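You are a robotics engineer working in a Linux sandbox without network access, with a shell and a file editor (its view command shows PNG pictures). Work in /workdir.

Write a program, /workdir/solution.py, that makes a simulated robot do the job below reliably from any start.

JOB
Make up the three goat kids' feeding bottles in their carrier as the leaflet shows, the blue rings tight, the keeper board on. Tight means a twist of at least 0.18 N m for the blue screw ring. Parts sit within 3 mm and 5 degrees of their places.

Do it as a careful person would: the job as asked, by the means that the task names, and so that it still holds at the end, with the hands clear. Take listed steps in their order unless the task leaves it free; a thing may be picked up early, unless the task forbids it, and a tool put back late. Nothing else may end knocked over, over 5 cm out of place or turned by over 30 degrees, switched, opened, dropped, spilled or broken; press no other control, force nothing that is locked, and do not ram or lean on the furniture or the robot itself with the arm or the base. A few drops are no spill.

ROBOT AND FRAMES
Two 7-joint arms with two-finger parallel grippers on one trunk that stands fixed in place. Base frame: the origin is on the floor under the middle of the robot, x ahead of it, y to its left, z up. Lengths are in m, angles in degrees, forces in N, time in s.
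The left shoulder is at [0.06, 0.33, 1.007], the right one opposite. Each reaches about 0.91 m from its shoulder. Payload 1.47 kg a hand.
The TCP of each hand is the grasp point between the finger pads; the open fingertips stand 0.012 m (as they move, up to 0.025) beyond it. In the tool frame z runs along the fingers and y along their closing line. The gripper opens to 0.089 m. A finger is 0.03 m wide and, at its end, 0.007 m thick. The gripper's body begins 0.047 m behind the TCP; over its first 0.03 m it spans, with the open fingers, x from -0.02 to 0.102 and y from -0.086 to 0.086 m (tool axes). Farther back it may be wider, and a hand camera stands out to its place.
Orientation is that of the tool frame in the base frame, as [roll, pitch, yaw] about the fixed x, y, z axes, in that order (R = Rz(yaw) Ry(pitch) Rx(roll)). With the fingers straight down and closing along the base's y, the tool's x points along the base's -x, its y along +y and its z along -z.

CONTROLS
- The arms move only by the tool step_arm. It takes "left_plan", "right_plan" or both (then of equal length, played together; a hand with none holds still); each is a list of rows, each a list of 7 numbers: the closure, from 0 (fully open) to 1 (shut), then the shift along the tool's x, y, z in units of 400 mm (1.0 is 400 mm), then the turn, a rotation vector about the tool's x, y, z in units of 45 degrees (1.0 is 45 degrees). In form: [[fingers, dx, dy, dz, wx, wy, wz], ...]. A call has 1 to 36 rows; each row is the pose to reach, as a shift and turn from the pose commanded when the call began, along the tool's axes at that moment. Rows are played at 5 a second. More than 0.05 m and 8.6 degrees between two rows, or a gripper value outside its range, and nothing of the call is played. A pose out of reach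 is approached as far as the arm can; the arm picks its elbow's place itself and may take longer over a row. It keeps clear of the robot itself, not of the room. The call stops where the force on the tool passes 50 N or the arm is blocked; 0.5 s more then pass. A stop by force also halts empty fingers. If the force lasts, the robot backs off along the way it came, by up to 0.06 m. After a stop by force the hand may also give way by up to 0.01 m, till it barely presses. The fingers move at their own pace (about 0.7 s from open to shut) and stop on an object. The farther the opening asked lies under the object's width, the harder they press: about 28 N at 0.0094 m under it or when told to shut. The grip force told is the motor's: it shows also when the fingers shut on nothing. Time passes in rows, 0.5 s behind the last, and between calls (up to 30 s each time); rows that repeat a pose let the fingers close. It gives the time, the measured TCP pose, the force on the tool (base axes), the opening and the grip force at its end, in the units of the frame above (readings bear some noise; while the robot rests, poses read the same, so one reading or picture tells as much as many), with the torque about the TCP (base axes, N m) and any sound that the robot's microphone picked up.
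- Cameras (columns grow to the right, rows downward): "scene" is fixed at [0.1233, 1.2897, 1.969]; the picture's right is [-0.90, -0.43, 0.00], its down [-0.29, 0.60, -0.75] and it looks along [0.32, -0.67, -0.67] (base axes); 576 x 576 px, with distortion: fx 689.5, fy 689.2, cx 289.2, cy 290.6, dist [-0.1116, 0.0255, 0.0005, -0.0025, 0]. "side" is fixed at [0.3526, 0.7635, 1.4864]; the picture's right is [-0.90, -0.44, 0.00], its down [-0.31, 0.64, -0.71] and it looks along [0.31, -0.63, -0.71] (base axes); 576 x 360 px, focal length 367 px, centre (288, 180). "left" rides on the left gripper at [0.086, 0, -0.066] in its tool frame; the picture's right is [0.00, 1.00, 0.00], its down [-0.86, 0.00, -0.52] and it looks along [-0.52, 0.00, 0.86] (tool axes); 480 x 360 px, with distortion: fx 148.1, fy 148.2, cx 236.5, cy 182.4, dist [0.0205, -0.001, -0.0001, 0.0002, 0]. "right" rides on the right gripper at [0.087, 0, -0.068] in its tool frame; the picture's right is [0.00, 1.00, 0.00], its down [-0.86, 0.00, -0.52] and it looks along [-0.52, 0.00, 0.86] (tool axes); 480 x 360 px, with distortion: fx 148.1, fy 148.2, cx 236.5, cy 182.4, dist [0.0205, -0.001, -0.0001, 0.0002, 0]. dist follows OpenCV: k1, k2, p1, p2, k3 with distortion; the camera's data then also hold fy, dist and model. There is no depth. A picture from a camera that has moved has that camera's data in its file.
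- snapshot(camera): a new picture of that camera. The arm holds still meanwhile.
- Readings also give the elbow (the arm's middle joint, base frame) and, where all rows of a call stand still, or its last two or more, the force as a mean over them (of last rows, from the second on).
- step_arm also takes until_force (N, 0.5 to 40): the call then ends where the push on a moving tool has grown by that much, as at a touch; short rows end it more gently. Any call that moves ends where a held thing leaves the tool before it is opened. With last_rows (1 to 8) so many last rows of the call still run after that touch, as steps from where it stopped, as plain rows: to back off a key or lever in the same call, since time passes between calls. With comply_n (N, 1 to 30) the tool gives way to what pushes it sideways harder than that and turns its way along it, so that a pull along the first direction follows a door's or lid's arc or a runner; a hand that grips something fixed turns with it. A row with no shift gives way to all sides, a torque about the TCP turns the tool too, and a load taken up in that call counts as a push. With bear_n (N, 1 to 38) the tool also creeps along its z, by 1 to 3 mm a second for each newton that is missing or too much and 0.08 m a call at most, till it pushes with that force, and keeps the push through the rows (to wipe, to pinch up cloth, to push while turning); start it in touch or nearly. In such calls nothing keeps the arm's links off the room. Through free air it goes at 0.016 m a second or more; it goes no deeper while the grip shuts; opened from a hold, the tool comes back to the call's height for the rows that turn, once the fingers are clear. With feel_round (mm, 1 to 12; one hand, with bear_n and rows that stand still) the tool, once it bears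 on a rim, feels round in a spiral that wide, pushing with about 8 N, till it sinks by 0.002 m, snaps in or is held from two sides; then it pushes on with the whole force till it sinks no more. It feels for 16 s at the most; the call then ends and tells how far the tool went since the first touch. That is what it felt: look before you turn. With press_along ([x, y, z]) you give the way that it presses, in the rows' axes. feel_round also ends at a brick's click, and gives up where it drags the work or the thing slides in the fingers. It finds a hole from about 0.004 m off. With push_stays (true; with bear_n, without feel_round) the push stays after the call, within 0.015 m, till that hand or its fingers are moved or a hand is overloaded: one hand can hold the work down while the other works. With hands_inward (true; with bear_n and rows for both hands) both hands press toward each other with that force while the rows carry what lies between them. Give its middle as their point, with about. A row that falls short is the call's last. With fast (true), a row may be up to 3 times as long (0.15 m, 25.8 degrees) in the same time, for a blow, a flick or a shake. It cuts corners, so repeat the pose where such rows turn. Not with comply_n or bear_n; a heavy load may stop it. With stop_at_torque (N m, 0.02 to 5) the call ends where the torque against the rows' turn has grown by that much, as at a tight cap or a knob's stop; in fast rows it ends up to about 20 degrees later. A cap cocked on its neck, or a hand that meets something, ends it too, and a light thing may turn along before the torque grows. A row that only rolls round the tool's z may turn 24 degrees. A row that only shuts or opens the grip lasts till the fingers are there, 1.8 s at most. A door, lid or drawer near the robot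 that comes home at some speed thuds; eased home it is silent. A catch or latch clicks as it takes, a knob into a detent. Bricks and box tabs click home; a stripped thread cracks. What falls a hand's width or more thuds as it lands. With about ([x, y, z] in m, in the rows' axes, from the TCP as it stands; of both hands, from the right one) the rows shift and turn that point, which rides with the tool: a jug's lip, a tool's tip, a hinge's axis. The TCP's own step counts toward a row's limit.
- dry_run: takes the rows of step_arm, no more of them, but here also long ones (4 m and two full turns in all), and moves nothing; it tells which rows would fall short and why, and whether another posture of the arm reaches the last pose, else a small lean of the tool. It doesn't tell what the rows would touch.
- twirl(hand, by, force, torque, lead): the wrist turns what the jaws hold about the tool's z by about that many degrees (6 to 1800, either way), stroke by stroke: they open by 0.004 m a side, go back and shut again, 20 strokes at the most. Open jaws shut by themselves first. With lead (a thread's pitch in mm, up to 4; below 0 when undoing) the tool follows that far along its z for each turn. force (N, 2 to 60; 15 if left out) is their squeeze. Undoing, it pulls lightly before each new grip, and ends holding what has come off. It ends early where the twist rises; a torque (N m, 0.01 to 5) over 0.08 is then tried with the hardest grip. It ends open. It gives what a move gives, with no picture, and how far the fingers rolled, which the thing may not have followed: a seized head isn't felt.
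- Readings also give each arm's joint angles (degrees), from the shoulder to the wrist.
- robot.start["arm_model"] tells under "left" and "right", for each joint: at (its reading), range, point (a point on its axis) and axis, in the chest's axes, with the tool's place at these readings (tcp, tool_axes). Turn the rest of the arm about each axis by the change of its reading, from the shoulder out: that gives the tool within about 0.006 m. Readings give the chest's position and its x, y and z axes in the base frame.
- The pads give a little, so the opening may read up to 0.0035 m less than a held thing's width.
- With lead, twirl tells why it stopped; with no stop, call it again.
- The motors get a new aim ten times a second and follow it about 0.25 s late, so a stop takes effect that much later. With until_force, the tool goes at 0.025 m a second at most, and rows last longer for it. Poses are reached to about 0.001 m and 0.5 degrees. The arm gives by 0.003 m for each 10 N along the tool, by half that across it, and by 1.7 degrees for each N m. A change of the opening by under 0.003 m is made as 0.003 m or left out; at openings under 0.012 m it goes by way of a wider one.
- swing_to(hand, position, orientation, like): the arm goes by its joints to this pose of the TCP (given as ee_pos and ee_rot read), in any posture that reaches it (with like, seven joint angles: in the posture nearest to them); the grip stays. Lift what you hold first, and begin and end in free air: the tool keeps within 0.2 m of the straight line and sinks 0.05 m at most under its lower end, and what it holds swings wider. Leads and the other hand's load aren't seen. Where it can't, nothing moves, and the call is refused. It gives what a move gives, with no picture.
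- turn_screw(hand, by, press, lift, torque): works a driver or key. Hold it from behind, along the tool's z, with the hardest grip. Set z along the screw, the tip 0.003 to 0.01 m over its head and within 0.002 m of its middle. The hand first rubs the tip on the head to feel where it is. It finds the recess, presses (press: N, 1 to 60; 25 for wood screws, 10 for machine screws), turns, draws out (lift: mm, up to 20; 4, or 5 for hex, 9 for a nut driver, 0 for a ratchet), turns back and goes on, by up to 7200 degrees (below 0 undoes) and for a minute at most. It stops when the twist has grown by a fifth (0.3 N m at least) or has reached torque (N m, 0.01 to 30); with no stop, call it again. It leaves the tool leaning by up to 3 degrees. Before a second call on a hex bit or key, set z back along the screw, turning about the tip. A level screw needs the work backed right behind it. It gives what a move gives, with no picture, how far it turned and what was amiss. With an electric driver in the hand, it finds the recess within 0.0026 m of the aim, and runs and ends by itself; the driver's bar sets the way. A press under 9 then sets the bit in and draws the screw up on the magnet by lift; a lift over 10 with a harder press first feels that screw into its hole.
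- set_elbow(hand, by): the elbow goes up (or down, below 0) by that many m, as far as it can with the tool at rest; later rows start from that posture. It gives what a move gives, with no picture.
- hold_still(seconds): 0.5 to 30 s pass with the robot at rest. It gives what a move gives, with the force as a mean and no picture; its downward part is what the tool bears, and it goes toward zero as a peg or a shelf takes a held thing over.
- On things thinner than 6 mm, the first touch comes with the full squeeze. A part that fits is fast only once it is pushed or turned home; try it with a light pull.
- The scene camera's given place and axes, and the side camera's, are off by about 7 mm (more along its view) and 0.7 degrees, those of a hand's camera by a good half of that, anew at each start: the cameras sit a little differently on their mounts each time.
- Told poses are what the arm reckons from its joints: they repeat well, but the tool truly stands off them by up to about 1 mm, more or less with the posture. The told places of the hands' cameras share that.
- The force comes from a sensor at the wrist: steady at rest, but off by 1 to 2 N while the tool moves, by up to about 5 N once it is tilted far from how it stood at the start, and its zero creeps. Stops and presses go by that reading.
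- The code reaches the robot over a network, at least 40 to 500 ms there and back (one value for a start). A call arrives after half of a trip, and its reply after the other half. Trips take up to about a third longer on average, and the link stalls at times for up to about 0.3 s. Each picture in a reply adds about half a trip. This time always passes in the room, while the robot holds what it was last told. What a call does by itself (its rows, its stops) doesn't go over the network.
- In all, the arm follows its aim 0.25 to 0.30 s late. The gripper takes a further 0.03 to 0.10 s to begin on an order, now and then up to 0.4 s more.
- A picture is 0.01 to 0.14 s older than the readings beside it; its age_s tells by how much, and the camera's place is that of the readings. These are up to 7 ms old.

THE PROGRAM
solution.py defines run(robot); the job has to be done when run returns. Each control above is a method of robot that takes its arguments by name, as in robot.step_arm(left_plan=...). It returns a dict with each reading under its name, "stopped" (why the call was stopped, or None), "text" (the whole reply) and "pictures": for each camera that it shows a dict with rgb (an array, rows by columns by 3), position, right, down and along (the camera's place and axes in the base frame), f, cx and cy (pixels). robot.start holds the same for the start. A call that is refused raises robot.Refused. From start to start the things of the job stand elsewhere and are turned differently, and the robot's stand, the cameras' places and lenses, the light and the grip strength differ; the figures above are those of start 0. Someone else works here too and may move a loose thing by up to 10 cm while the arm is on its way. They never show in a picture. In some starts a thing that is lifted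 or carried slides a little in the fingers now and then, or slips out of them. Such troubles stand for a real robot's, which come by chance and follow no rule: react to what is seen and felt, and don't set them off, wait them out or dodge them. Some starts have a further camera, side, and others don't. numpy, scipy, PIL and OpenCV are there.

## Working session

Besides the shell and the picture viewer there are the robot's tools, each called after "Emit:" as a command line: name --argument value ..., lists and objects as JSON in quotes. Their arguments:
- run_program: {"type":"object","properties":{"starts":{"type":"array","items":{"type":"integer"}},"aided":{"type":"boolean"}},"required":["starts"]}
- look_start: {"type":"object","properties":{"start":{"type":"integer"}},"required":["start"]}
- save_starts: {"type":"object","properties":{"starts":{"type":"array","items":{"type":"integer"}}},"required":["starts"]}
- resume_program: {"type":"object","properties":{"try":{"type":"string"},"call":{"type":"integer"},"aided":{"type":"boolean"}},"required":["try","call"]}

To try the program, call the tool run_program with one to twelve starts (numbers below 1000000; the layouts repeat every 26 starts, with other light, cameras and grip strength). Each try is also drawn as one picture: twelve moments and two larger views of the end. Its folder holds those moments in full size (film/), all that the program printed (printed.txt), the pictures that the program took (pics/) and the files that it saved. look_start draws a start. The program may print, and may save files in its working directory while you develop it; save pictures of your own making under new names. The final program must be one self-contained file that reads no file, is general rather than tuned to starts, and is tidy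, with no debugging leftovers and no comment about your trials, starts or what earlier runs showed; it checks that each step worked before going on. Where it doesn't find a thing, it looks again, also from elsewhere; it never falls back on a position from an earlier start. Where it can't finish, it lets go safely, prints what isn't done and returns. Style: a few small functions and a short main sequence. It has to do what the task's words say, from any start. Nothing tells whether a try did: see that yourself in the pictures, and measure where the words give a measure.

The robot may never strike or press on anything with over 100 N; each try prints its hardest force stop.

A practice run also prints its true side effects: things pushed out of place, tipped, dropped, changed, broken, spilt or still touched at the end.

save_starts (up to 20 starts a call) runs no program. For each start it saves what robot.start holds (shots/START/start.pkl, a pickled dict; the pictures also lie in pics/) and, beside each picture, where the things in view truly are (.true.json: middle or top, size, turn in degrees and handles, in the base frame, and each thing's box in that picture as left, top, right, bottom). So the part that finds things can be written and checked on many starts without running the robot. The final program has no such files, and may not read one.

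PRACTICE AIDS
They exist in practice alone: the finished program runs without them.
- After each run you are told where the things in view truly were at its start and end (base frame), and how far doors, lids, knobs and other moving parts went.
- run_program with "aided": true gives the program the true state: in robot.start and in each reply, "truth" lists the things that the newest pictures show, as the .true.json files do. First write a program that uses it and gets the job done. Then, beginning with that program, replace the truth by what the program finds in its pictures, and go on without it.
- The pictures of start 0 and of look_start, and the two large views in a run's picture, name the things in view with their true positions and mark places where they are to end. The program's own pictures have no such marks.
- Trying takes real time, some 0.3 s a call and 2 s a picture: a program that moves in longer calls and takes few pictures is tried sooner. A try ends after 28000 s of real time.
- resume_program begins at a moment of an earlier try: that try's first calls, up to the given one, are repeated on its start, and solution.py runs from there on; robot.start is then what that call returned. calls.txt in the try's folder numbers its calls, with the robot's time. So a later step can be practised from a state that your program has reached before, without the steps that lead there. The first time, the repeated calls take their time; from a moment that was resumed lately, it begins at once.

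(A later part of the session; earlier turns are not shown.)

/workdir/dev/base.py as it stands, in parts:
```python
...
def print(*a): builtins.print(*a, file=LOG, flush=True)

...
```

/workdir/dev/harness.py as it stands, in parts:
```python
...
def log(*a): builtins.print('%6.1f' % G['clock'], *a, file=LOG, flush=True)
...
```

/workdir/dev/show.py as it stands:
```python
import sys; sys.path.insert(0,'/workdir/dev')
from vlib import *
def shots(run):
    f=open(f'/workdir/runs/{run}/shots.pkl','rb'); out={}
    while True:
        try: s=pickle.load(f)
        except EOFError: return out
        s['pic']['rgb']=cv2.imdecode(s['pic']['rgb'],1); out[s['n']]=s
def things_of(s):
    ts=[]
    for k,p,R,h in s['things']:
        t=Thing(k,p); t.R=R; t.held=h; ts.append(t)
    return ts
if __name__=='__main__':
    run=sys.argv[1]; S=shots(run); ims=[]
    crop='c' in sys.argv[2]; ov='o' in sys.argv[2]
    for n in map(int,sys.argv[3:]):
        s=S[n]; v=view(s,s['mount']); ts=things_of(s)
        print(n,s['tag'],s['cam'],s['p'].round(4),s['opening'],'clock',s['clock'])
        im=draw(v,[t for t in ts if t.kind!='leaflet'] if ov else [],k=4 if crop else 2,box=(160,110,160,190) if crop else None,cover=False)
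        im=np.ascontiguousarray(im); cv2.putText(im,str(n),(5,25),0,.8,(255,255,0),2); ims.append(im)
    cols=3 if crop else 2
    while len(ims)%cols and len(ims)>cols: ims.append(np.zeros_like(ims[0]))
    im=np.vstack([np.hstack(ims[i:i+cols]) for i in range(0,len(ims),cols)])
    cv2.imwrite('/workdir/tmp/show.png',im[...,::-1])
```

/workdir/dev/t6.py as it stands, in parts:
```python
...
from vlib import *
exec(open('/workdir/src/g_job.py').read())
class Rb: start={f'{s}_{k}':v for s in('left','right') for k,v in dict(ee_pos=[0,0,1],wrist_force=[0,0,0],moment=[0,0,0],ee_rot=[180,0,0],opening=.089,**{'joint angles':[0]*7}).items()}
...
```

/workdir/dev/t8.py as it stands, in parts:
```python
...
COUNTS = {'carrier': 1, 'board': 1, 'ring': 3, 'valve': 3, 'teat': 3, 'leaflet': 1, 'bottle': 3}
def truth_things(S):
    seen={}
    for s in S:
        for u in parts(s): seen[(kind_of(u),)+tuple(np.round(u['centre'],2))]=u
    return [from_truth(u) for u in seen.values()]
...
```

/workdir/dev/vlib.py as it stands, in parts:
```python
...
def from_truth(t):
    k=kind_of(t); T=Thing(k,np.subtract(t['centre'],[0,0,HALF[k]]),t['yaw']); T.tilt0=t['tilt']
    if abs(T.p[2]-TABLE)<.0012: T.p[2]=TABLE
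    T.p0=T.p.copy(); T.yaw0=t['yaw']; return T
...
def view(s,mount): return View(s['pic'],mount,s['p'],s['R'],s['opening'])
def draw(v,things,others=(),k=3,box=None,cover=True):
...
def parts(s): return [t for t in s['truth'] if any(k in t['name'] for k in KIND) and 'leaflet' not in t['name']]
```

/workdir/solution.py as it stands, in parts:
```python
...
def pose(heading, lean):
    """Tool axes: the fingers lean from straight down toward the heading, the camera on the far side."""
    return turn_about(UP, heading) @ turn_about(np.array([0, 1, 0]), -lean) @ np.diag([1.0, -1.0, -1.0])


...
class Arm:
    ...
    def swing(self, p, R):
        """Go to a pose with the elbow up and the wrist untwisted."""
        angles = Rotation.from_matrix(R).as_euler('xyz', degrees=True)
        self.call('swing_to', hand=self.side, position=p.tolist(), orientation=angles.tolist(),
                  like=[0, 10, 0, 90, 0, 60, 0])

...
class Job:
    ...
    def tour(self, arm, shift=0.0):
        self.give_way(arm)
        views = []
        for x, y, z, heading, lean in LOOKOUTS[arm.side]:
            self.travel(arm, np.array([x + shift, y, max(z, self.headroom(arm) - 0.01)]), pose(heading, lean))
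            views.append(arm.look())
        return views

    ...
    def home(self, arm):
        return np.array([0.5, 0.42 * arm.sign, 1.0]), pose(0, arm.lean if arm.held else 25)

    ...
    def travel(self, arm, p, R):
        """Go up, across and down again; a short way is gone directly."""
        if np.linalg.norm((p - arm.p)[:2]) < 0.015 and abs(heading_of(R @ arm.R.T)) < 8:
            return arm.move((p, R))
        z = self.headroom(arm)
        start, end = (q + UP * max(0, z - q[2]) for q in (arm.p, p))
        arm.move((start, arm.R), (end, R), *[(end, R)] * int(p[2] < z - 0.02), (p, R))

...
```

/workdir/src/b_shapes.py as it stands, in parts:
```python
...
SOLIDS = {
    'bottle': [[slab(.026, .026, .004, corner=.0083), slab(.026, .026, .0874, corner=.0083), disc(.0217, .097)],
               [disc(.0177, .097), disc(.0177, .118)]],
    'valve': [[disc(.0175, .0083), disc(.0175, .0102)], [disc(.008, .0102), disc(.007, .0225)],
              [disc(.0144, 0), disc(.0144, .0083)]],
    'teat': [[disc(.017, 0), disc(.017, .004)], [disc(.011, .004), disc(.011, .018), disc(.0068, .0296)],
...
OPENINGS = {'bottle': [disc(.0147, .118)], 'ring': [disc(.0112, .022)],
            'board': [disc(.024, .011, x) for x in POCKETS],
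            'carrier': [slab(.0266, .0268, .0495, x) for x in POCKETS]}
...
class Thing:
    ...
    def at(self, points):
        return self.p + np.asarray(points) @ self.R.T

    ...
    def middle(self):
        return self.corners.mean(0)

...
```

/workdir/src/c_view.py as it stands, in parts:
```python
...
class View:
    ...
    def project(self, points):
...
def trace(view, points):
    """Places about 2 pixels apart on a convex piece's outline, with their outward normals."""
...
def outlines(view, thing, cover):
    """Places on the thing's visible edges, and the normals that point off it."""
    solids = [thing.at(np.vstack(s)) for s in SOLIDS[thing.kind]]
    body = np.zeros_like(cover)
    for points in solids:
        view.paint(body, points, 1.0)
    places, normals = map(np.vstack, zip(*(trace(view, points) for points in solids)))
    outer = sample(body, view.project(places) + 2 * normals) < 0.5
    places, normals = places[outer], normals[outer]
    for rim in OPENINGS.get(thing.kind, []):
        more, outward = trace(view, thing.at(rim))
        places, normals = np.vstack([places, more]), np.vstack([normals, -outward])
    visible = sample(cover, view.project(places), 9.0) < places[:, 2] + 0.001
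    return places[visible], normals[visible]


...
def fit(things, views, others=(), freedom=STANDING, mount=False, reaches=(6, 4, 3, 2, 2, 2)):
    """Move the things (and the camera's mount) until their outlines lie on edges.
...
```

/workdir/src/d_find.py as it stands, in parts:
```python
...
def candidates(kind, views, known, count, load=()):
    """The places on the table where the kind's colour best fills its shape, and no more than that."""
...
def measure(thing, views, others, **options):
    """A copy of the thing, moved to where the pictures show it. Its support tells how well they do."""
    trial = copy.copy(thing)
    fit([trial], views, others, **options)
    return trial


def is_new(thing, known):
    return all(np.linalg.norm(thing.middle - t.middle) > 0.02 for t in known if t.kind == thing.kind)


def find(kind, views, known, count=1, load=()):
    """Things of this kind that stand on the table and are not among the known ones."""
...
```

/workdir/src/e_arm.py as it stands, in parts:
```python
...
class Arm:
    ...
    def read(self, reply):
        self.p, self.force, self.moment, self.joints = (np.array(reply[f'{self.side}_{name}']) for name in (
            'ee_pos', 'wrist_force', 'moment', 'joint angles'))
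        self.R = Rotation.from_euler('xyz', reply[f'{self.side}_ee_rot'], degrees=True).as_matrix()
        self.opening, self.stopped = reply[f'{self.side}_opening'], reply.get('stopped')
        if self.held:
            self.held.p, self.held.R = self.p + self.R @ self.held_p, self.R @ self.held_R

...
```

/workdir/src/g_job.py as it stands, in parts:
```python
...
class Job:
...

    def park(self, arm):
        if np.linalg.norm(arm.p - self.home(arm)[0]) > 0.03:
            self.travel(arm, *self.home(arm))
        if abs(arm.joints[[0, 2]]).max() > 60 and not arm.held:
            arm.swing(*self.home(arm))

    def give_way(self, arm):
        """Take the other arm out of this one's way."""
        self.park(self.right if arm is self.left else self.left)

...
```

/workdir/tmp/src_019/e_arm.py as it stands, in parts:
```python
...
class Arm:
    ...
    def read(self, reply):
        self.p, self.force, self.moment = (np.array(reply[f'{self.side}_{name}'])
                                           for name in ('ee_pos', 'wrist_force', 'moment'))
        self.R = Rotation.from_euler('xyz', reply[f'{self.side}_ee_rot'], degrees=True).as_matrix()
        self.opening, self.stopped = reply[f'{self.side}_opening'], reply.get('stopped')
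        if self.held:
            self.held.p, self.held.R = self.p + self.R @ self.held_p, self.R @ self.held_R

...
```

```bash
cd /workdir && python3 - <<'E'
import sys; sys.path.insert(0,'/workdir/dev')
from show import *
S=shots('026_start49')
ims=[]
for n in (4,24,79):
    s=S[n]; print(n,s['opening'],s['p'],s['R'].round(3).tolist()); v=view(s,S[24]['mount']); ts=[from_truth(u) for u in parts(s)]
    ims.append(draw(v,[t for t in ts if t.p[2]<.745],k=2,box=(60,40,320,300)))
cv2.imwrite('tmp/show.png',np.hstack(ims)[...,::-1])
E
grep -n "swing" runs/026_start49/calls.txt | cut -c1-200; sed -n 20,50p runs/026_start49/log.txt | cut -c1-160
```

```text
4 0.0888 [ 0.5496 -0.3     0.9797] [[0.85, 0.175, 0.496], [0.15, -0.984, 0.091], [0.505, -0.003, -0.863]]
24 0.0888 [ 0.5492 -0.2993  0.9797] [[0.853, 0.171, 0.492], [0.147, -0.985, 0.087], [0.5, -0.002, -0.866]]
79 0.058 [ 0.55   -0.2999  0.9811] [[0.852, 0.175, 0.494], [0.15, -0.985, 0.089], [0.502, -0.002, -0.865]]
1:1 3.2 s swing_to
2:2 6.7 s swing_to
 209.8   sits bottle True [-0.8 0.1 1.2] tilt 0.3 s0.93 ([0.692, 0.227, 0.814], 0)
 209.8 DONE #32 bottle call 107
 222.8 take #34 left True valve [ 0.546 -0.113  0.76 ] h-42 l15 open 0.014 q[28,40,16,96,-19,32,12]
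 226.1  aim #35 held valve e[0.0 0.5 -0.2] tilt0/0 s0.79/306 | target bottle e[0.3 0.4 0.0] tilt0/0 y-10.0 s-1.00/-1 | MISS [0.2 -0.1]
 232.7   lower valve short -0.6 lat [0.1 -0.4] f [ 0.2  0.  -0.2] stop True q[14,42,12,73,-10,51,5] call 120 
 235.3   sits valve True [0.2 0.2 -1.5] tilt 0.2 s0.90 ([0.721, 0.061, 0.876], 0)
 235.3 DONE #36 valve call 123
 248.2 take #38 left True valve [0.57  0.003 0.761] h-33 l15 open 0.014 q[20,31,13,110,-14,25,10]
 251.2  aim #39 held valve e[1.4 -0.9 3.1] tilt0/0 s0.82/348 | target bottle e[-0.3 -0.1 0.0] tilt0/0 y-10.0 s-1.00/-1 | MISS [-1.7 0.8]
 257.9   lower valve short 5.2 lat [1.3 0.1] f [ 0.3  0.1 -0.1] stop True q[8,32,9,88,-6,45,3] call 137 
 260.5   sits valve True [-2.1 0.6 -1.4] tilt 0.3 s1.00 ([0.705, 0.144, 0.876], 0)
 260.5 DONE #40 valve call 140
 274.0 take #42 left True valve [ 0.618 -0.111  0.76 ] h-39 l15 open 0.014 q[28,49,13,79,-15,38,8]
 277.8  aim #43 held valve e[0.3 0.9 -1.1] tilt0/0 s0.79/329 | target bottle e[0.1 0.6 0.0] tilt0/0 y-9.0 s-1.00/-1 | MISS [-0.2 -0.3]
 286.1   lower valve short -0.8 lat [0.4 -0.0] f [ 0.   0.3 -0.1] stop True q[5,26,5,98,-3,41,2] call 155 
 288.8   sits valve True [-0.4 -0.1 -2.1] tilt 0.1 s0.90 ([0.693, 0.227, 0.876], 0)
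 288.8 DONE #44 valve call 158
 303.8 take #46 left True teat [ 0.685 -0.07   0.76 ] h-33 l15 open 0.01 q[26,55,10,66,-12,45,6]
 306.6  aim #47 held teat e[-0.1 1.2 -0.7] tilt1/0 s0.93/352 | target valve e[0.3 -0.0 0.4] tilt0/0 s-1.00/-1 | MISS [0.4 -1.2]
 316.1   lower teat short 11.3 lat [0.6 -0.3] f [ 0.2  0.1 -0.1] stop True q[17,40,8,70,-7,56,4] call 176 
 318.8   sits teat True [-0.2 0.7 -4.1] tilt 0.4 s0.79 ([0.721, 0.062, 0.899], 0)
 318.8 DONE #48 teat call 179
 332.1 take #50 left True teat [ 0.693 -0.138  0.76 ] h-36 l20 open 0.0096 q[31,63,10,53,-11,45,4]
 335.9  aim #51 held teat e[0.5 0.6 -0.5] tilt1/0 s0.90/299 | target valve e[0.4 0.5 0.4] tilt0/0 s-1.00/-1 | MISS [-0.1 -0.1]
 344.3   lower teat short -0.1 lat [0.3 -0.3] f [ 0.4 -0.2  0. ] stop True q[11,27,5,95,-3,38,2] call 193 
 346.9   sits teat True [-1.8 -0.2 0.5] tilt 1.4 s0.89 ([0.705, 0.144, 0.899], 0)
 346.9 DONE #52 teat call 196
 365.1 take #54 right True teat [ 0.676 -0.253  0.76 ] h8 l15 open 0.0112 q[144,-44,-130,103,-52,40,32]
 379.6   lower teat short 0.4 lat [0.4 -0.2] f [0.2 0.  0.1] stop True q[145,-40,-130,115,-55,33,37] call 214 
 382.3 set_down right [ 0.62  -0.2    0.835]
 401.6 take #57 left True teat [ 0.621 -0.198  0.76 ] h-43 l20 open 0.0092 q[34,59,16,62,-19,42,8]
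```

View /workdir/tmp/show.png

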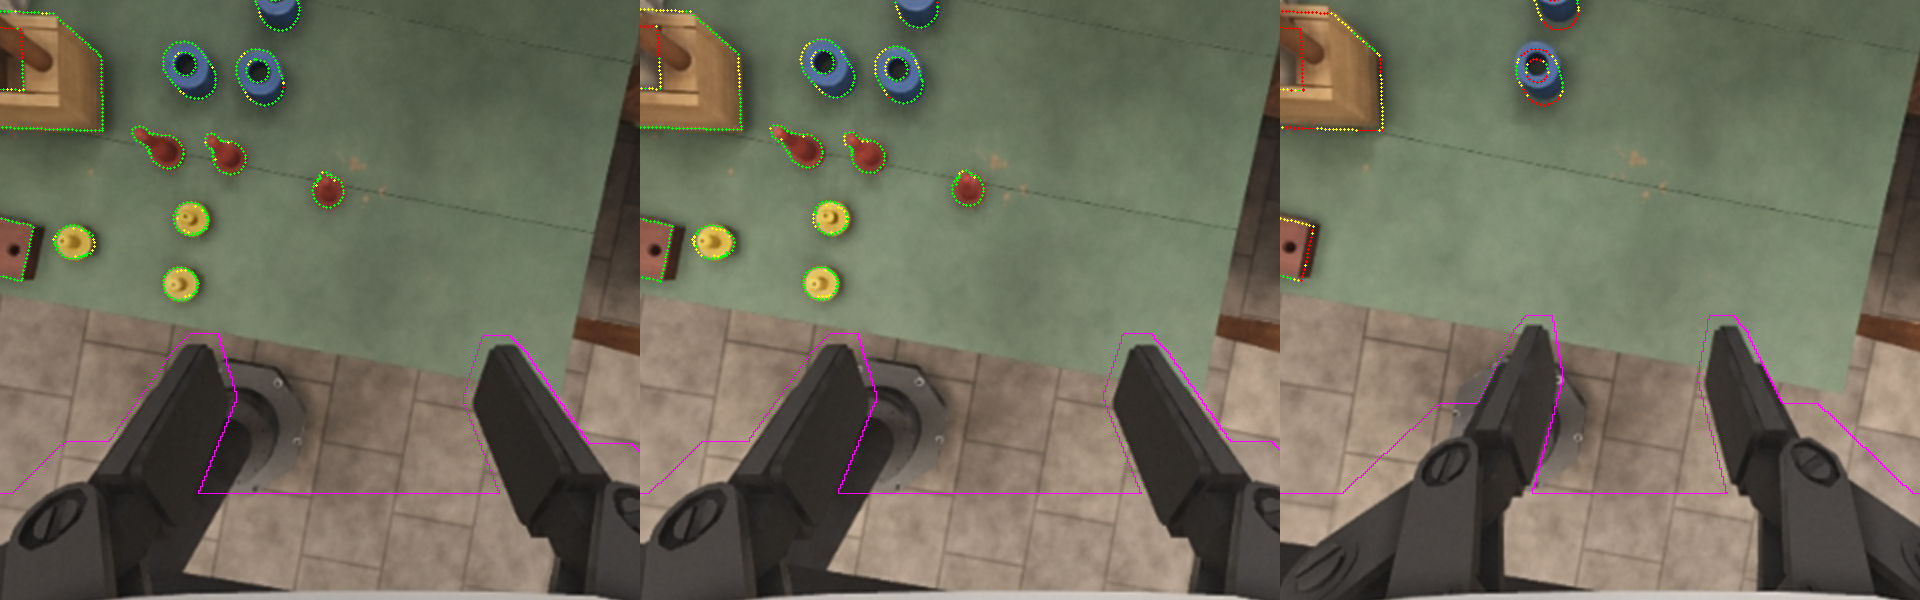

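```bash
cd /workdir && cat > dev/x6.py <<'E'

def run(robot):
    job = Job(robot); f = open('log.txt', 'w')
    def show(tag, a): print(tag, a.side, a.p.round(2), a.joints.round().astype(int).tolist(), file=f, flush=True)
    Arm.look = lambda a: show('  look', a)
    for hx, hy, hz in ((.5, .42, 1.0), (.58, .42, 1.0)):
        Job.home = lambda s, arm: (np.array([hx, hy * arm.sign, hz]), pose(0, 25))
        Job.headroom = lambda s, arm: 0.925
        for arm in job.arms: arm.swing(*job.home(arm)); show('swung', arm)
        for k in range(2):
            for arm in job.arms[::-1]:
                job.tour(arm); job.travel(arm, *job.home(arm)); show('home', arm)
        job.travel(job.right, np.array([.68, -.25, .93]), pose(8, 15)); show('far', job.right); job.travel(job.right, *job.home(job.right)); show('home', job.right)
E
cat src/*.py dev/x6.py > solution.py
```

```text
(no output)
```

Emit:
run_program --starts '[49]' --aided true

```text
start 49: the program ran to its end; ended at 153 s after 53 calls; force stops 0; side effects: none; picture: runs/027_start49/film.png
truly, at the start (base frame, m): wooden bottle carrier middle [0.707, 0.144, 0.807], turned -80.0 degrees; square feeding bottle middle [0.559, 0.391, 0.799], turned -101.0 degrees; yellow flow valve middle [0.57, 0.004, 0.751], turned -77.0 degrees; red rubber teat middle [0.685, -0.071, 0.764], turned -97.0 degrees; square feeding bottle middle [0.57, 0.523, 0.799], turned -60.0 degrees; yellow flow valve middle [0.547, -0.113, 0.751], turned -123.0 degrees; red rubber teat middle [0.692, -0.138, 0.764], turned -89.0 degrees; square feeding bottle middle [0.694, 0.409, 0.799], turned -83.0 degrees; yellow flow valve middle [0.618, -0.112, 0.751], turned -67.0 degrees; red rubber teat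 middle [0.677, -0.251, 0.764], turned -96.0 degrees; dark keeper board middle [0.557, 0.188, 0.746], turned -93.0 degrees; blue screw ring middle [0.769, -0.088, 0.751], turned -4.0 degrees; blue screw ring middle [0.858, -0.164, 0.751], turned -14.0 degrees; blue screw ring middle [0.777, -0.161, 0.751], turned 26.0 degrees
truly, at the end (base frame, m): wooden bottle carrier middle [0.707, 0.144, 0.807], turned -80.0 degrees; square feeding bottle middle [0.559, 0.391, 0.799], turned -101.0 degrees; yellow flow valve middle [0.57, 0.004, 0.751], turned -77.0 degrees; red rubber teat middle [0.685, -0.071, 0.764], turned -97.0 degrees; square feeding bottle middle [0.57, 0.523, 0.799], turned -60.0 degrees; yellow flow valve middle [0.547, -0.113, 0.751], turned -123.0 degrees; red rubber teat middle [0.692, -0.138, 0.764], turned -89.0 degrees; square feeding bottle middle [0.694, 0.409, 0.799], turned -83.0 degrees; yellow flow valve middle [0.618, -0.112, 0.751], turned -67.0 degrees; red rubber teat middle [0.677, -0.251, 0.764], turned -96.0 degrees; dark keeper board middle [0.557, 0.188, 0.746], turned -93.0 degrees; blue screw ring middle [0.769, -0.088, 0.751], turned -4.0 degrees; blue screw ring middle [0.858, -0.164, 0.751], turned -14.0 degrees; blue screw ring middle [0.777, -0.161, 0.751], turned 26.0 degrees; bottle leaflet middle [0.921, 0.289, 0.873], turned -100.0 degrees
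```

```bash
cd /workdir && cat runs/027_start49/log.txt | awk '{printf "%s%s", $0, (NR%2?" | ":"\n")}' | sed 's/  */ /g'
```

```text
swung left [0.5 0.42 1. ] [-44, -24, 29, 140, 29, 40, -34] | swung right [ 0.5 -0.42 1. ] [-45, -24, 30, 140, 29, 40, -34]
 look right [ 0.64 -0.2 0.92] [-23, 15, 42, 131, 37, -10, -45] | look right [ 0.64 -0.12 0.92] [-8, 27, 29, 96, -1, 51, -52]
 look right [ 0.62 -0.16 0.92] [20, 15, 2, 112, -31, 42, 74] | look right [ 0.55 -0.3 0.98] [15, -14, -12, 141, 2, 23, -9]
home right [ 0.5 -0.42 1. ] [6, -22, -18, 142, -2, 35, -11] | look left [0.66 0.17 0.95] [-18, 34, 45, 85, -26, 67, 15]
 look left [0.62 0.2 0.95] [-57, 39, 75, 106, -19, 51, -54] | look left [0.62 0.16 0.95] [-13, 7, 29, 126, -57, 15, 66]
 look left [0.62 0.22 0.95] [-7, 18, 28, 102, -31, 60, 90] | look left [0.62 0.42 0.98] [-30, 1, 21, 126, 10, 24, -18]
home left [0.5 0.42 1. ] [-33, -22, 18, 141, 21, 38, -29] | look right [ 0.64 -0.2 0.92] [29, 13, -9, 122, 89, 2, -88]
 look right [ 0.64 -0.12 0.92] [31, 25, -18, 95, 25, 54, -68] | look right [ 0.62 -0.16 0.92] [70, 23, -53, 113, -2, 36, 54]
 look right [ 0.55 -0.3 0.98] [67, -28, -63, 138, -43, 31, 24] | home right [ 0.5 -0.42 1. ] [51, -41, -57, 138, -44, 46, 19]
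 look left [0.66 0.17 0.95] [-12, 30, 35, 86, -19, 65, 11] | look left [0.62 0.2 0.95] [-49, 28, 63, 106, -2, 50, -65]
 look left [0.62 0.16 0.95] [-4, 7, 20, 126, -55, 15, 65] | look left [0.62 0.22 0.95] [1, 16, 19, 103, -29, 59, 88]
 look left [0.62 0.42 0.98] [-21, 1, 11, 125, 11, 24, -19] | home left [0.5 0.42 1. ] [-24, -22, 10, 141, 16, 36, -25]
far right [ 0.68 -0.25 0.93] [139, -36, -120, 98, -41, 53, 24] | home right [ 0.5 -0.42 1. ] [48, -38, -55, 139, -40, 44, 17]
swung left [0.58 0.42 1. ] [-17, -6, 6, 127, 9, 35, -18] | swung right [ 0.58 -0.42 1. ] [-16, -6, 4, 127, 9, 35, -17]
 look right [ 0.64 -0.2 0.92] [-19, 16, 42, 126, 69, -9, -75] | look right [ 0.64 -0.12 0.92] [6, 24, 12, 96, 10, 51, -59]
 look right [ 0.62 -0.16 0.92] [35, 16, -14, 112, -25, 40, 69] | look right [ 0.55 -0.3 0.98] [34, -15, -31, 141, -10, 23, -1]
home right [ 0.58 -0.42 1. ] [30, -8, -40, 127, -1, 35, -10] | look left [0.66 0.17 0.95] [2, 27, 17, 86, -9, 63, 5]
 look left [0.62 0.2 0.95] [-24, 17, 33, 106, 18, 51, -79] | look left [0.62 0.16 0.95] [12, 6, 3, 126, -52, 13, 62]
 look left [0.62 0.22 0.95] [14, 16, 4, 103, -24, 58, 85] | look left [0.62 0.42 0.98] [-6, 1, -4, 125, 12, 24, -20]
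home left [0.58 0.42 1. ] [-6, -6, -4, 127, 7, 34, -16] | look right [ 0.64 -0.2 0.92] [36, 14, -17, 122, 90, 3, -89]
 look right [ 0.64 -0.12 0.92] [38, 26, -26, 95, 30, 55, -71] | look right [ 0.62 -0.16 0.92] [80, 31, -64, 112, 12, 38, 44]
 look right [ 0.55 -0.3 0.98] [143, 16, -141, 139, 32, 27, -32] | home right [ 0.58 -0.42 1. ] [131, 7, -143, 127, 15, 35, -22]
 look left [0.66 0.17 0.95] [9, 26, 8, 86, -3, 63, 2] | look left [0.62 0.2 0.95] [-14, 16, 22, 106, 22, 52, -81]
 look left [0.62 0.16 0.95] [20, 6, -5, 127, -49, 12, 60] | look left [0.62 0.22 0.95] [22, 16, -5, 103, -22, 57, 84]
 look left [0.62 0.42 0.98] [2, 1, -11, 125, 13, 24, -21] | home left [0.58 0.42 1. ] [1, -6, -12, 126, 6, 35, -16]
far right [ 0.68 -0.25 0.93] [-1, 21, 10, 100, -6, 44, 3] | home right [ 0.58 -0.42 1. ] [-14, -6, 3, 127, 9, 35, -18]
```

```bash
cd /workdir && python3 - <<'E'
s=open('src/g_job.py').read()
old=s[s.index("    def park(self, arm):"):s.index("    def give_way")]
new='''    def park(self, arm):
        """Take the arm aside, and undo the drift of its posture."""
        if np.linalg.norm(arm.p - self.home(arm)[0]) > 0.03:
            self.travel(arm, *self.home(arm))
            if not arm.held:
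                arm.swing(*self.home(arm))

'''
s=s.replace(old,new); open('src/g_job.py','w').write(s)
s=open('src/e_arm.py').read()
old=s[s.index("        self.p, self.force, self.moment, self.joints"):s.index("        self.R = Rotation.from_euler")]
s=s.replace(old,"""        self.p, self.force, self.moment = (
            np.array(reply[f'{self.side}_{name}']) for name in ('ee_pos', 'wrist_force', 'moment'))
"""); open('src/e_arm.py','w').write(s)
E
cat > dev/t11.py <<'E'
# montage of the worst supports of a kind in close looks
import sys; sys.path.insert(0,'/workdir/dev')
from show import *
kind,tag=sys.argv[1:3]; out=[]
for run in sorted(r.split('/')[-1] for a in sys.argv[3:] for r in glob.glob('/workdir/runs/'+a+'*')):
    for n,s in shots(run).items():
        if not s['tag'].endswith(tag): continue
        ts=things_of(s); us=[from_truth(u) for u in parts(s) if u['tilt']<3]
        if not us: continue
        u=min((t for t in us if t.kind!='carrier'),key=lambda t:np.linalg.norm(t.p-s['p']+[0,0,.03]))
        if u.kind!=kind: continue
        v=view(s,s['mount']); rest=[o for o in us if o is not u]
        m=measure(u,[v],rest)
        c=v.project(m.middle[None])[0].astype(int)
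        if m.seen>20: out.append((m.support,run,n,draw(v,[m],rest,k=6,box=(c[0]-32,c[1]-32,64,64),cover=False)))
out.sort(key=lambda o:o[0]); print(len(out),np.percentile([o[0] for o in out],[0,5,25,50]).round(2))
sel=out[:4]+out[4::len(out)//4][:4]; print([(round(o[0],2),o[1],o[2]) for o in sel])
ims=[cv2.resize(o[3],(384,384)) for o in sel]
cv2.imwrite('/workdir/tmp/show_%s.png'%kind,np.vstack([np.hstack(ims[:4]),np.hstack(ims[4:8])])[...,::-1])
E
python3 dev/t11.py teat try_to_take 026 019; python3 dev/t11.py valve sits 026; python3 -c "
import cv2,numpy as np
cv2.imwrite('tmp/show.png',np.vstack([cv2.imread('tmp/show_teat.png'),cv2.imread('tmp/show_valve.png')]))"
```

```text
134 [0.59 0.65 0.78 0.91]
[(np.float64(0.59), '026_start48', 35), (np.float64(0.6), '026_start49', 54), (np.float64(0.6), '019_start19', 46), (np.float64(0.61), '026_start51', 43), (np.float64(0.62), '026_start51', 39), (np.float64(0.78), '026_start49', 50), (np.float64(0.92), '019_start19', 48), (np.float64(0.94), '026_start48', 43)]
29 [1. 1. 1. 1.]
[(np.float64(1.0), '026_start37', 25), (np.float64(1.0), '026_start37', 29), (np.float64(1.0), '026_start37', 33), (np.float64(1.0), '026_start40', 34), (np.float64(1.0), '026_start40', 38), (np.float64(1.0), '026_start44', 40), (np.float64(1.0), '026_start47', 46), (np.float64(1.0), '026_start51', 25)]
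```

View /workdir/tmp/show.png

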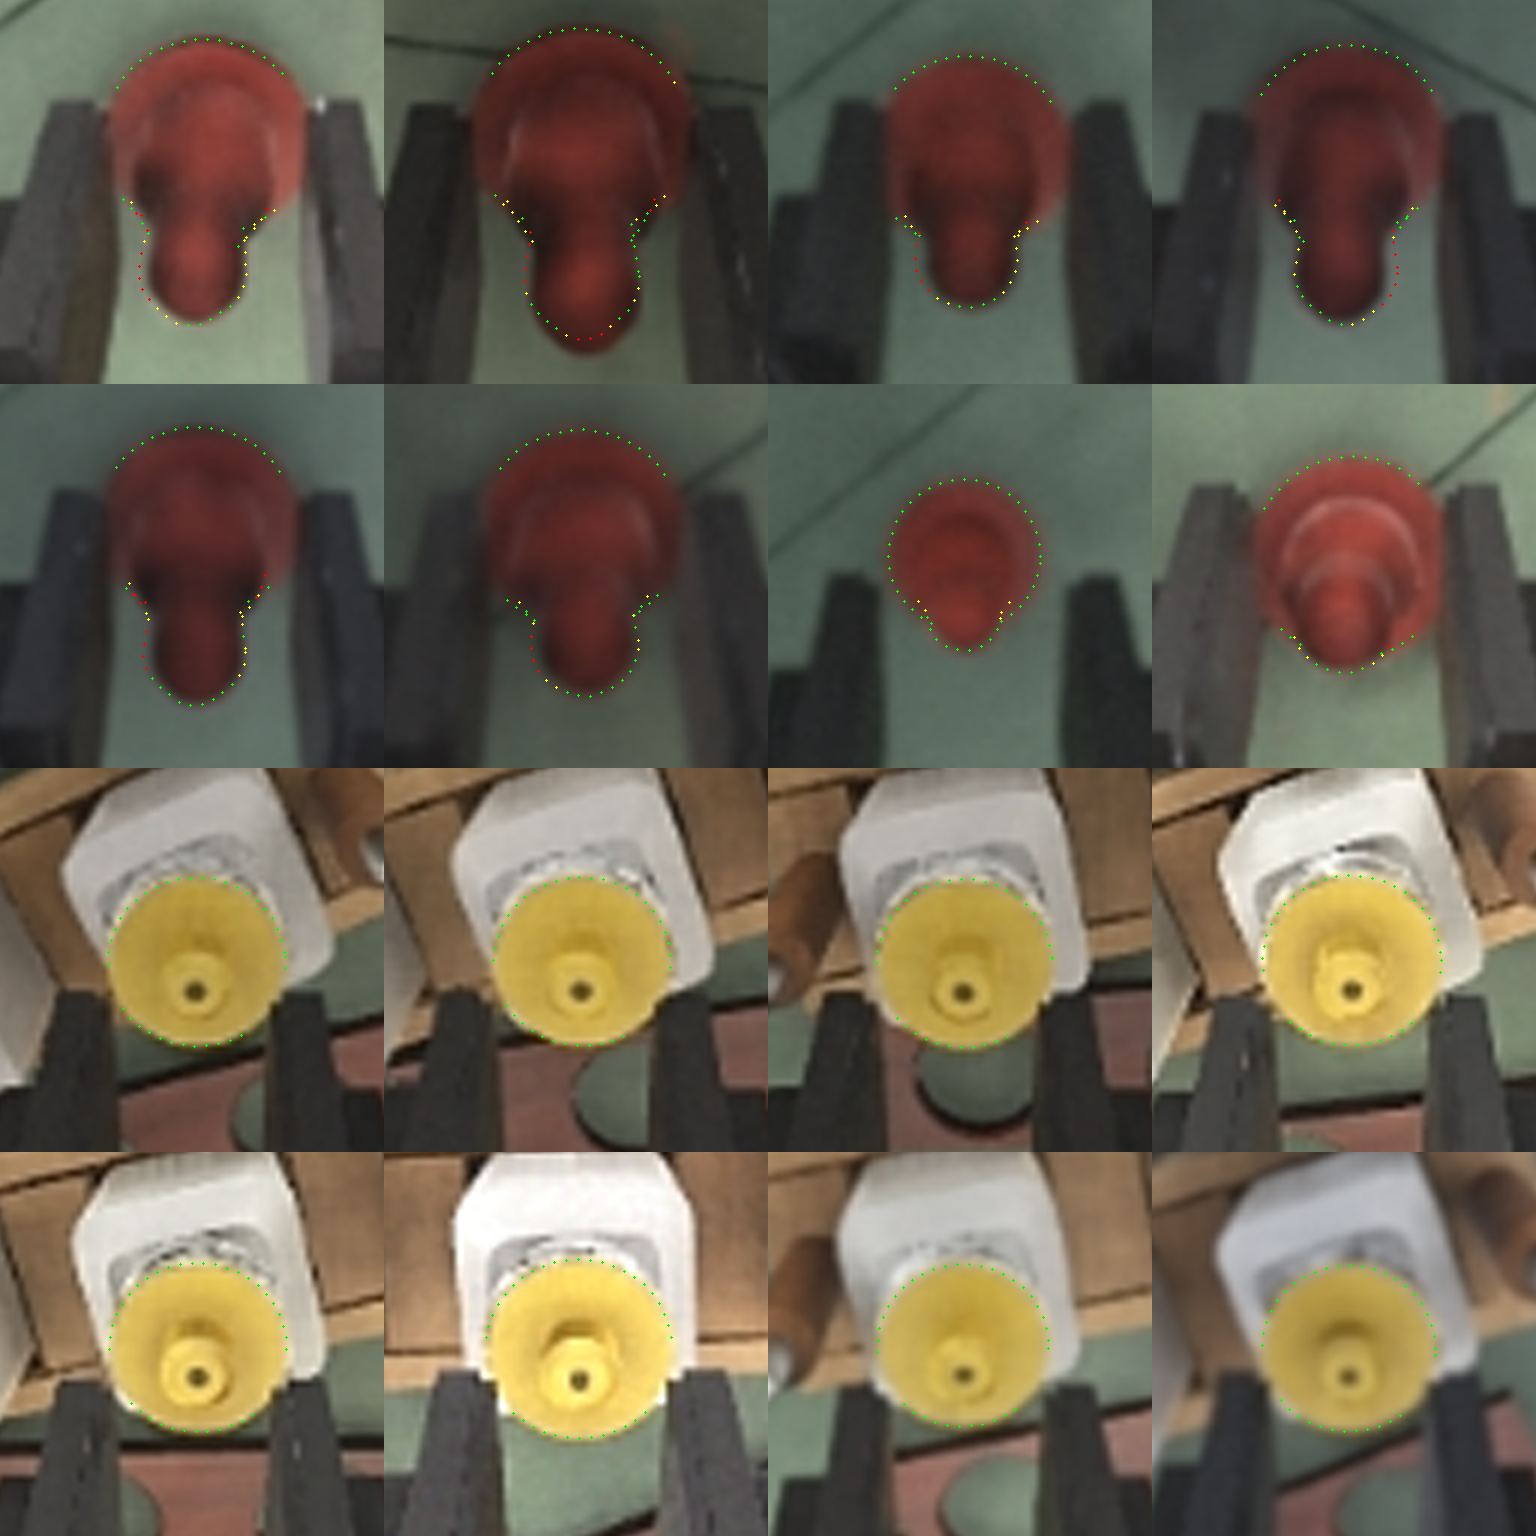

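```bash
cd /workdir && python3 - <<'E'
s=open('src/c_view.py').read()
old=s[s.index("    solids = [thing.at(np.vstack(s))"):s.index("    for rim in OPENINGS.get")]
new='''    pieces = [trace(view, thing.at(np.vstack(s))) for s in SOLIDS[thing.kind]]
    places, normals = map(np.vstack, zip(*pieces))
    pixels, owner = view.project(places), np.repeat(range(len(pieces)), [len(n) for _, n in pieces])
    outer = np.all([(owner == k) | ((pixels @ n.T - (pixels[owner == k] * n).sum(1)).max(1) >= 0)
                    for k, (_, n) in enumerate(pieces)], 0)
    places, normals = places[outer], normals[outer]
'''
s=s.replace(old,new); open('src/c_view.py','w').write(s)
E
cat > dev/t12.py <<'E'
# offline survey on the first tours of runs
import sys; sys.path.insert(0,'/workdir/dev')
from show import *
from t8 import truth_things, COUNTS
import multiprocessing as mp
def one(run):
    S=[s for s in shots(run).values() if s['tag'].startswith('survey')][:9]
    T=truth_things(S); t0=time.time()
    M={c:np.zeros(6) for c in ('left','right')}
    tours=[[view(s,M[c]) for s in S if s['cam']==c] for c in ('right','left')]; views=tours[0]+tours[1]
    marks=[t for kind in ('carrier','board','ring','valve','teat') for t in candidates(kind,views,[],COUNTS[kind])]
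    for tour in tours: fit(marks,tour,mount=True,reaches=(10,8,6,4,3,2,2,2))
    loose=[]; out=run[-9:]
    for kind,count in COUNTS.items():
        f=find(kind,views,loose,count); loose+=f
        e=[min(np.linalg.norm((t.p-u.p)[:2]) for u in T if u.kind==kind)*1000 for t in f] if kind!='leaflet' else [0]
        out+=' %s %.2f/%.1f%s'%(kind[:3],min([t.support for t in f],default=0),max(e,default=0),'' if len(f)==count else ' MISSING')
        if len(f)<count and kind=='bottle':
            for u in T:
                if u.kind==kind and is_new(u,f): m=measure(u,views,loose); out+='\n    true %s s%.2f/%d cands %s'%(u.p.round(3),m.support,m.seen,[c.p[:2].round(3).tolist() for c in candidates(kind,views,[t for t in loose if t.kind!=kind],6)])
    return out+' %.0fs'%(time.time()-t0)
if __name__=='__main__':
    runs=sorted(r.split('/')[-1] for a in sys.argv[1:] for r in glob.glob('/workdir/runs/'+a+'*'))
    with mp.Pool(2) as p: print('\n'.join(p.map(one,runs)))
E
python3 dev/t12.py 026 019 016
```

```text
16_start0 car 0.88/0.4 boa 0.96/0.7 rin 0.90/1.9 val 0.87/1.2 tea 0.90/1.9 lea 0.69/0.0 bot 0.89/0.9 7s
16_start1 car 0.91/0.3 boa 1.00/0.6 rin 0.89/0.9 val 0.88/0.9 tea 0.99/1.0 lea 0.72/0.0 bot 0.97/0.9 7s
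6_start12 car 0.93/0.4 boa 0.99/0.7 rin 0.87/0.7 val 0.84/0.7 tea 0.93/0.6 lea 0.64/0.0 bot 0.95/1.7 MISSING
    true [0.574 0.495 0.74 ] s0.95/395 cands [[0.716, 0.394], [0.62, 0.386], [0.58, 0.486], [0.556, 0.538], [0.604, 0.418], [0.588, 0.45]] 7s
6_start16 car 0.93/0.6 boa 0.99/1.1 rin 0.91/1.2 val 0.84/1.3 tea 0.89/0.7 lea 0.70/0.0 bot 0.91/2.7 7s
6_start24 car 0.72/0.5 boa 0.98/0.3 rin 0.91/1.1 val 0.84/0.9 tea 0.97/1.3 lea 0.70/0.0 bot 0.97/0.5 6s
16_start3 car 0.94/0.7 boa 1.00/0.8 rin 0.90/1.2 val 0.84/1.1 tea 0.99/1.2 lea 0.73/0.0 bot 0.93/1.3 7s
16_start6 car 0.94/1.1 boa 0.98/0.6 rin 0.91/1.0 val 0.84/0.3 tea 0.96/0.9 lea 0.71/0.0 bot 0.95/1.2 7s
16_start7 car 0.93/0.6 boa 1.00/0.5 rin 0.91/1.2 val 0.84/0.8 tea 0.95/0.9 lea 0.73/0.0 bot 0.96/1.6 6s
9_start10 car 0.85/0.8 boa 0.94/0.6 rin 0.79/1.7 val 0.85/1.6 tea 0.92/1.8 lea 0.65/0.0 bot 0.93/0.6 MISSING
    true [0.587 0.495 0.74 ] s0.87/350 cands [[0.596, 0.402], [0.592, 0.486], [0.812, 0.398], [0.568, 0.542], [0.604, 0.366], [0.596, 0.45]]
    true [0.807 0.397 0.74 ] s0.88/516 cands [[0.596, 0.402], [0.592, 0.486], [0.812, 0.398], [0.568, 0.542], [0.604, 0.366], [0.596, 0.45]] 8s
9_start11 car 0.91/0.7 boa 0.99/0.7 rin 0.91/2.0 val 0.85/0.8 tea 0.92/1.4 lea 0.62/0.0 bot 0.79/1.4 6s
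9_start13 car 0.85/0.4 boa 0.91/0.9 rin 0.90/1.7 val 0.86/1.0 tea 0.94/1.4 lea 0.60/0.0 bot 0.96/0.4 6s
9_start14 car 0.89/0.9 boa 0.96/0.5 rin 0.88/0.6 val 0.91/1.1 tea 0.96/0.8 lea 0.00/0.0 MISSING bot 0.82/1.7 7s
9_start15 car 0.95/1.4 boa 0.98/1.0 rin 0.86/1.3 val 0.87/1.2 tea 0.98/1.4 lea 0.71/0.0 bot 0.86/1.8 7s
9_start19 car 0.90/1.0 boa 0.98/1.4 rin 0.89/0.6 val 0.87/0.9 tea 0.91/1.2 lea 0.76/0.0 bot 0.86/1.6 6s
19_start2 car 0.90/0.2 boa 0.99/0.6 rin 0.90/0.5 val 0.87/0.7 tea 0.89/1.0 lea 0.69/0.0 bot 0.72/1.1 6s
19_start4 car 0.94/0.4 boa 0.98/0.6 rin 0.90/0.9 val 0.85/1.1 tea 0.98/1.0 lea 0.71/0.0 bot 0.96/1.1 6s
19_start5 car 0.93/1.4 boa 1.00/1.3 rin 0.91/1.4 val 0.85/1.0 tea 0.95/1.6 lea 0.69/0.0 bot 0.93/2.0 7s
19_start8 car 0.90/0.9 boa 1.00/0.9 rin 0.95/1.6 val 0.88/1.2 tea 0.97/1.2 lea 0.70/0.0 bot 0.94/0.9 7s
6_start37 car 0.93/0.6 boa 1.00/1.0 rin 0.93/1.2 val 0.85/0.3 tea 0.92/0.7 lea 0.68/0.0 bot 0.79/1.3 6s
6_start39 car 0.86/0.8 boa 0.96/1.5 rin 0.97/1.0 val 0.85/1.1 tea 0.98/0.8 lea 0.00/0.0 MISSING bot 0.00/0.0 MISSING
    true [0.585 0.379 0.74 ] s0.95/538 cands [[0.948, 0.506], [0.844, 0.102], [0.944, 0.182], [0.956, 0.314], [0.932, 0.146], [0.944, 0.386]]
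    true [0.587 0.49  0.74 ] s0.80/491 cands [[0.948, 0.506], [0.844, 0.102], [0.944, 0.182], [0.956, 0.314], [0.932, 0.146], [0.944, 0.386]]
    true [0.685 0.464 0.74 ] s0.94/437 cands [[0.948, 0.506], [0.844, 0.102], [0.944, 0.182], [0.956, 0.314], [0.932, 0.146], [0.944, 0.386]] 8s
6_start40 car 0.75/1.3 boa 0.82/0.6 rin 0.77/1.1 val 0.84/1.5 tea 0.79/1.3 lea 0.00/0.0 MISSING bot 0.85/0.8 MISSING
    true [0.833 0.313 0.74 ] s0.86/872 cands [[0.564, 0.518], [0.58, 0.486], [0.624, 0.386], [0.548, 0.558], [0.596, 0.454], [0.608, 0.418]] 8s
6_start43 car 0.90/0.8 boa 0.99/0.6 rin 0.95/1.8 val 0.84/1.4 tea 0.93/2.2 lea 0.73/0.0 bot 0.77/2.5 6s
6_start44 car 0.91/0.2 boa 0.99/0.2 rin 0.92/1.5 val 0.88/1.1 tea 0.95/1.3 lea 0.69/0.0 bot 0.94/1.1 6s
6_start46 car 0.90/0.3 boa 1.00/0.3 rin 0.85/1.6 val 0.84/0.8 tea 0.87/0.8 lea 0.72/0.0 bot 0.94/0.9 MISSING
    true [0.573 0.497 0.74 ] s0.95/418 cands [[0.608, 0.362], [0.572, 0.498], [0.556, 0.538], [0.716, 0.378], [0.588, 0.466], [0.612, 0.326]] 7s
6_start47 car 0.92/0.8 boa 0.99/0.9 rin 0.93/1.3 val 0.86/1.4 tea 0.98/1.4 lea 0.72/0.0 bot 0.69/1.0 6s
6_start48 car 0.92/1.6 boa 0.98/1.7 rin 0.89/2.1 val 0.78/1.3 tea 0.85/1.6 lea 0.79/0.0 bot 0.86/3.5 6s
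6_start49 car 0.89/0.4 boa 0.98/0.2 rin 0.82/1.1 val 0.83/0.9 tea 0.94/0.5 lea 0.68/0.0 bot 0.82/0.9 6s
6_start51 car 0.92/1.4 boa 0.99/1.1 rin 0.81/1.2 val 0.79/0.9 tea 0.88/1.2 lea 0.72/0.0 bot 0.84/1.8 6s
```

```bash
cd /workdir && cat > dev/t13.py <<'E'
# colour references
import sys; sys.path.insert(0,'/workdir/dev')
from show import *
import multiprocessing as mp, collections
def table_colour(rgb):
    px=rgb[::3,::3].reshape(-1,3)+8
    g=np.log(px[:,1]**2/(px[:,0]*px[:,2]))-abs(np.log(px[:,2]/px[:,0]))*0
    g=px[:,1]-np.maximum(px[:,0],px[:,2])
    return np.median(px[g>=np.percentile(g,88)]-8,0)
def hue(c): c=np.log(c); return np.stack([c[...,0]-c[...,1],c[...,2]-c[...,1],c[...,1]],-1)
def one(run):
    A=collections.defaultdict(list); K=collections.defaultdict(list)
    for n,s in shots(run).items():
        rgb=cv2.GaussianBlur(s['pic']['rgb'].astype(np.float32),(0,0),.7)
        t=table_colour(rgb); A[s['cam']].append([*hue(t),*hue(rgb[325:355,200:280].mean((0,1))*np.float32([0.494, 0.58, 0.496]))])
    out=run[-8:]
    for c in ('left','right'):
        a=np.array(A[c]); out+=' | %s T%s sd%s G-T%s sd%s'%(c[0],np.median(a,0)[:3].round(2),a[:,:3].std(0).round(2),np.median(a[:,3:]-a[:,:3],0).round(2),a[:,3:].std(0).round(2))
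    return out
if __name__=='__main__':
    runs=sorted(r.split('/')[-1] for a in sys.argv[1:] for r in glob.glob('/workdir/runs/'+a+'*'))
    with mp.Pool(2) as p: print('\n'.join(p.map(one,runs)).replace('  ',' ').replace('0.','.'))
E
python3 dev/t13.py 026 019_start1
```

```text
_start10 | l T[-.17 -.12 4.76] sd[.01 .  .07] G-T[ .01 .01 -.13] sd[.01 .01 .07] | r T[-.18 -.12 4.78] sd[.01 .  .05] G-T[-.  .  -.11] sd[.01 .01 .08]
_start11 | l T[-.2 -.17 4.75] sd[.01 .01 .08] G-T[ .01 .01 -.1 ] sd[.01 .01 .06] | r T[-.17 -.17 4.87] sd[.  .  .06] G-T[ .  .02 -.12] sd[.01 .01 .08]
_start13 | l T[-.22 -.12 4.89] sd[.01 .01 .04] G-T[ .02 .01 -.16] sd[.01 .  .05] | r T[-.18 -.16 4.93] sd[.  .01 .05] G-T[ .03 .02 -.12] sd[.01 .  .04]
_start14 | l T[-.15 -.18 5.1 ] sd[.01 .01 .07] G-T[-.01 .01 -.2 ] sd[.  .01 .05] | r T[-.15 -.19 4.81] sd[.  .  .05] G-T[-.  .03 -.09] sd[.  .01 .05]
_start15 | l T[-.19 -.15 4.82] sd[.01 .01 .08] G-T[ .01 .  -.19] sd[.01 .01 .06] | r T[-.15 -.17 4.77] sd[.01 .  .07] G-T[ .01 .  -.11] sd[.01 .01 .1 ]
_start19 | l T[-.19 -.15 4.78] sd[.01 .  .07] G-T[ .02 .01 -.18] sd[.01 .01 .07] | r T[-.17 -.15 4.78] sd[.01 .01 .09] G-T[ .02 .02 -.05] sd[.01 .01 .06]
_start37 | l T[-.17 -.2  4.75] sd[.01 .  .06] G-T[ .03 .03 -.16] sd[.01 .01 .06] | r T[-.19 -.2  4.74] sd[.01 .01 .05] G-T[ .03 .04 -.1 ] sd[.01 .  .07]
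_start39 | l T[-.15 -.15 4.78] sd[.01 .  .04] G-T[ .1 -.07 -.56] sd[.03 .02 .16] | r T[-.25 -.12 4.77] sd[.01 .  .04] G-T[ .02 .02 -.06] sd[.01 .01 .06]
_start40 | l T[-.15 -.2  5.04] sd[.  .  .06] G-T[ .  .02 -.18] sd[.01 .01 .07] | r T[-.15 -.22 4.89] sd[.01 .  .08] G-T[-.01 .03 -.16] sd[.01 .01 .07]
_start43 | l T[-.18 -.17 4.75] sd[.01 .01 .05] G-T[ .05 -.05 -.58] sd[.05 .02 .13] | r T[-.18 -.17 4.87] sd[.01 .01 .07] G-T[ .02 .03 -.09] sd[.01 .01 .06]
_start44 | l T[-.14 -.15 5.07] sd[.01 .01 .06] G-T[-.01 -.01 -.15] sd[.01 .01 .06] | r T[-.13 -.17 4.81] sd[.  .01 .05] G-T[-.  .01 .04] sd[.01 .  .08]
_start46 | l T[-.14 -.19 4.93] sd[.01 .01 .06] G-T[-.  .02 -.17] sd[.01 .01 .08] | r T[-.12 -.2  4.96] sd[.  .  .05] G-T[-.01 .03 -.06] sd[.01 .01 .07]
_start47 | l T[-.18 -.17 4.92] sd[.01 .01 .06] G-T[ .01 .02 -.26] sd[.02 .02 .06] | r T[-.19 -.17 4.83] sd[.01 .  .04] G-T[ .02 .03 -.17] sd[.01 .01 .08]
_start48 | l T[-.13 -.18 5.07] sd[.01 .01 .05] G-T[-.  .01 -.16] sd[.01 .01 .05] | r T[-.16 -.2  4.88] sd[.01 .01 .07] G-T[ .  .04 -.11] sd[.01 .01 .08]
_start49 | l T[-.13 -.17 4.72] sd[.01 .01 .07] G-T[-.  .02 -.15] sd[.01 .01 .07] | r T[-.11 -.21 4.7 ] sd[.  .  .07] G-T[-.06 -.01 -.18] sd[.02 .01 .07]
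_start51 | l T[-.18 -.12 4.72] sd[.01 .01 .06] G-T[ .01 .01 -.1 ] sd[.01 .01 .07] | r T[-.22 -.11 4.62] sd[.  .01 .07] G-T[.02 .02 .04] sd[.01 .01 .09]
```

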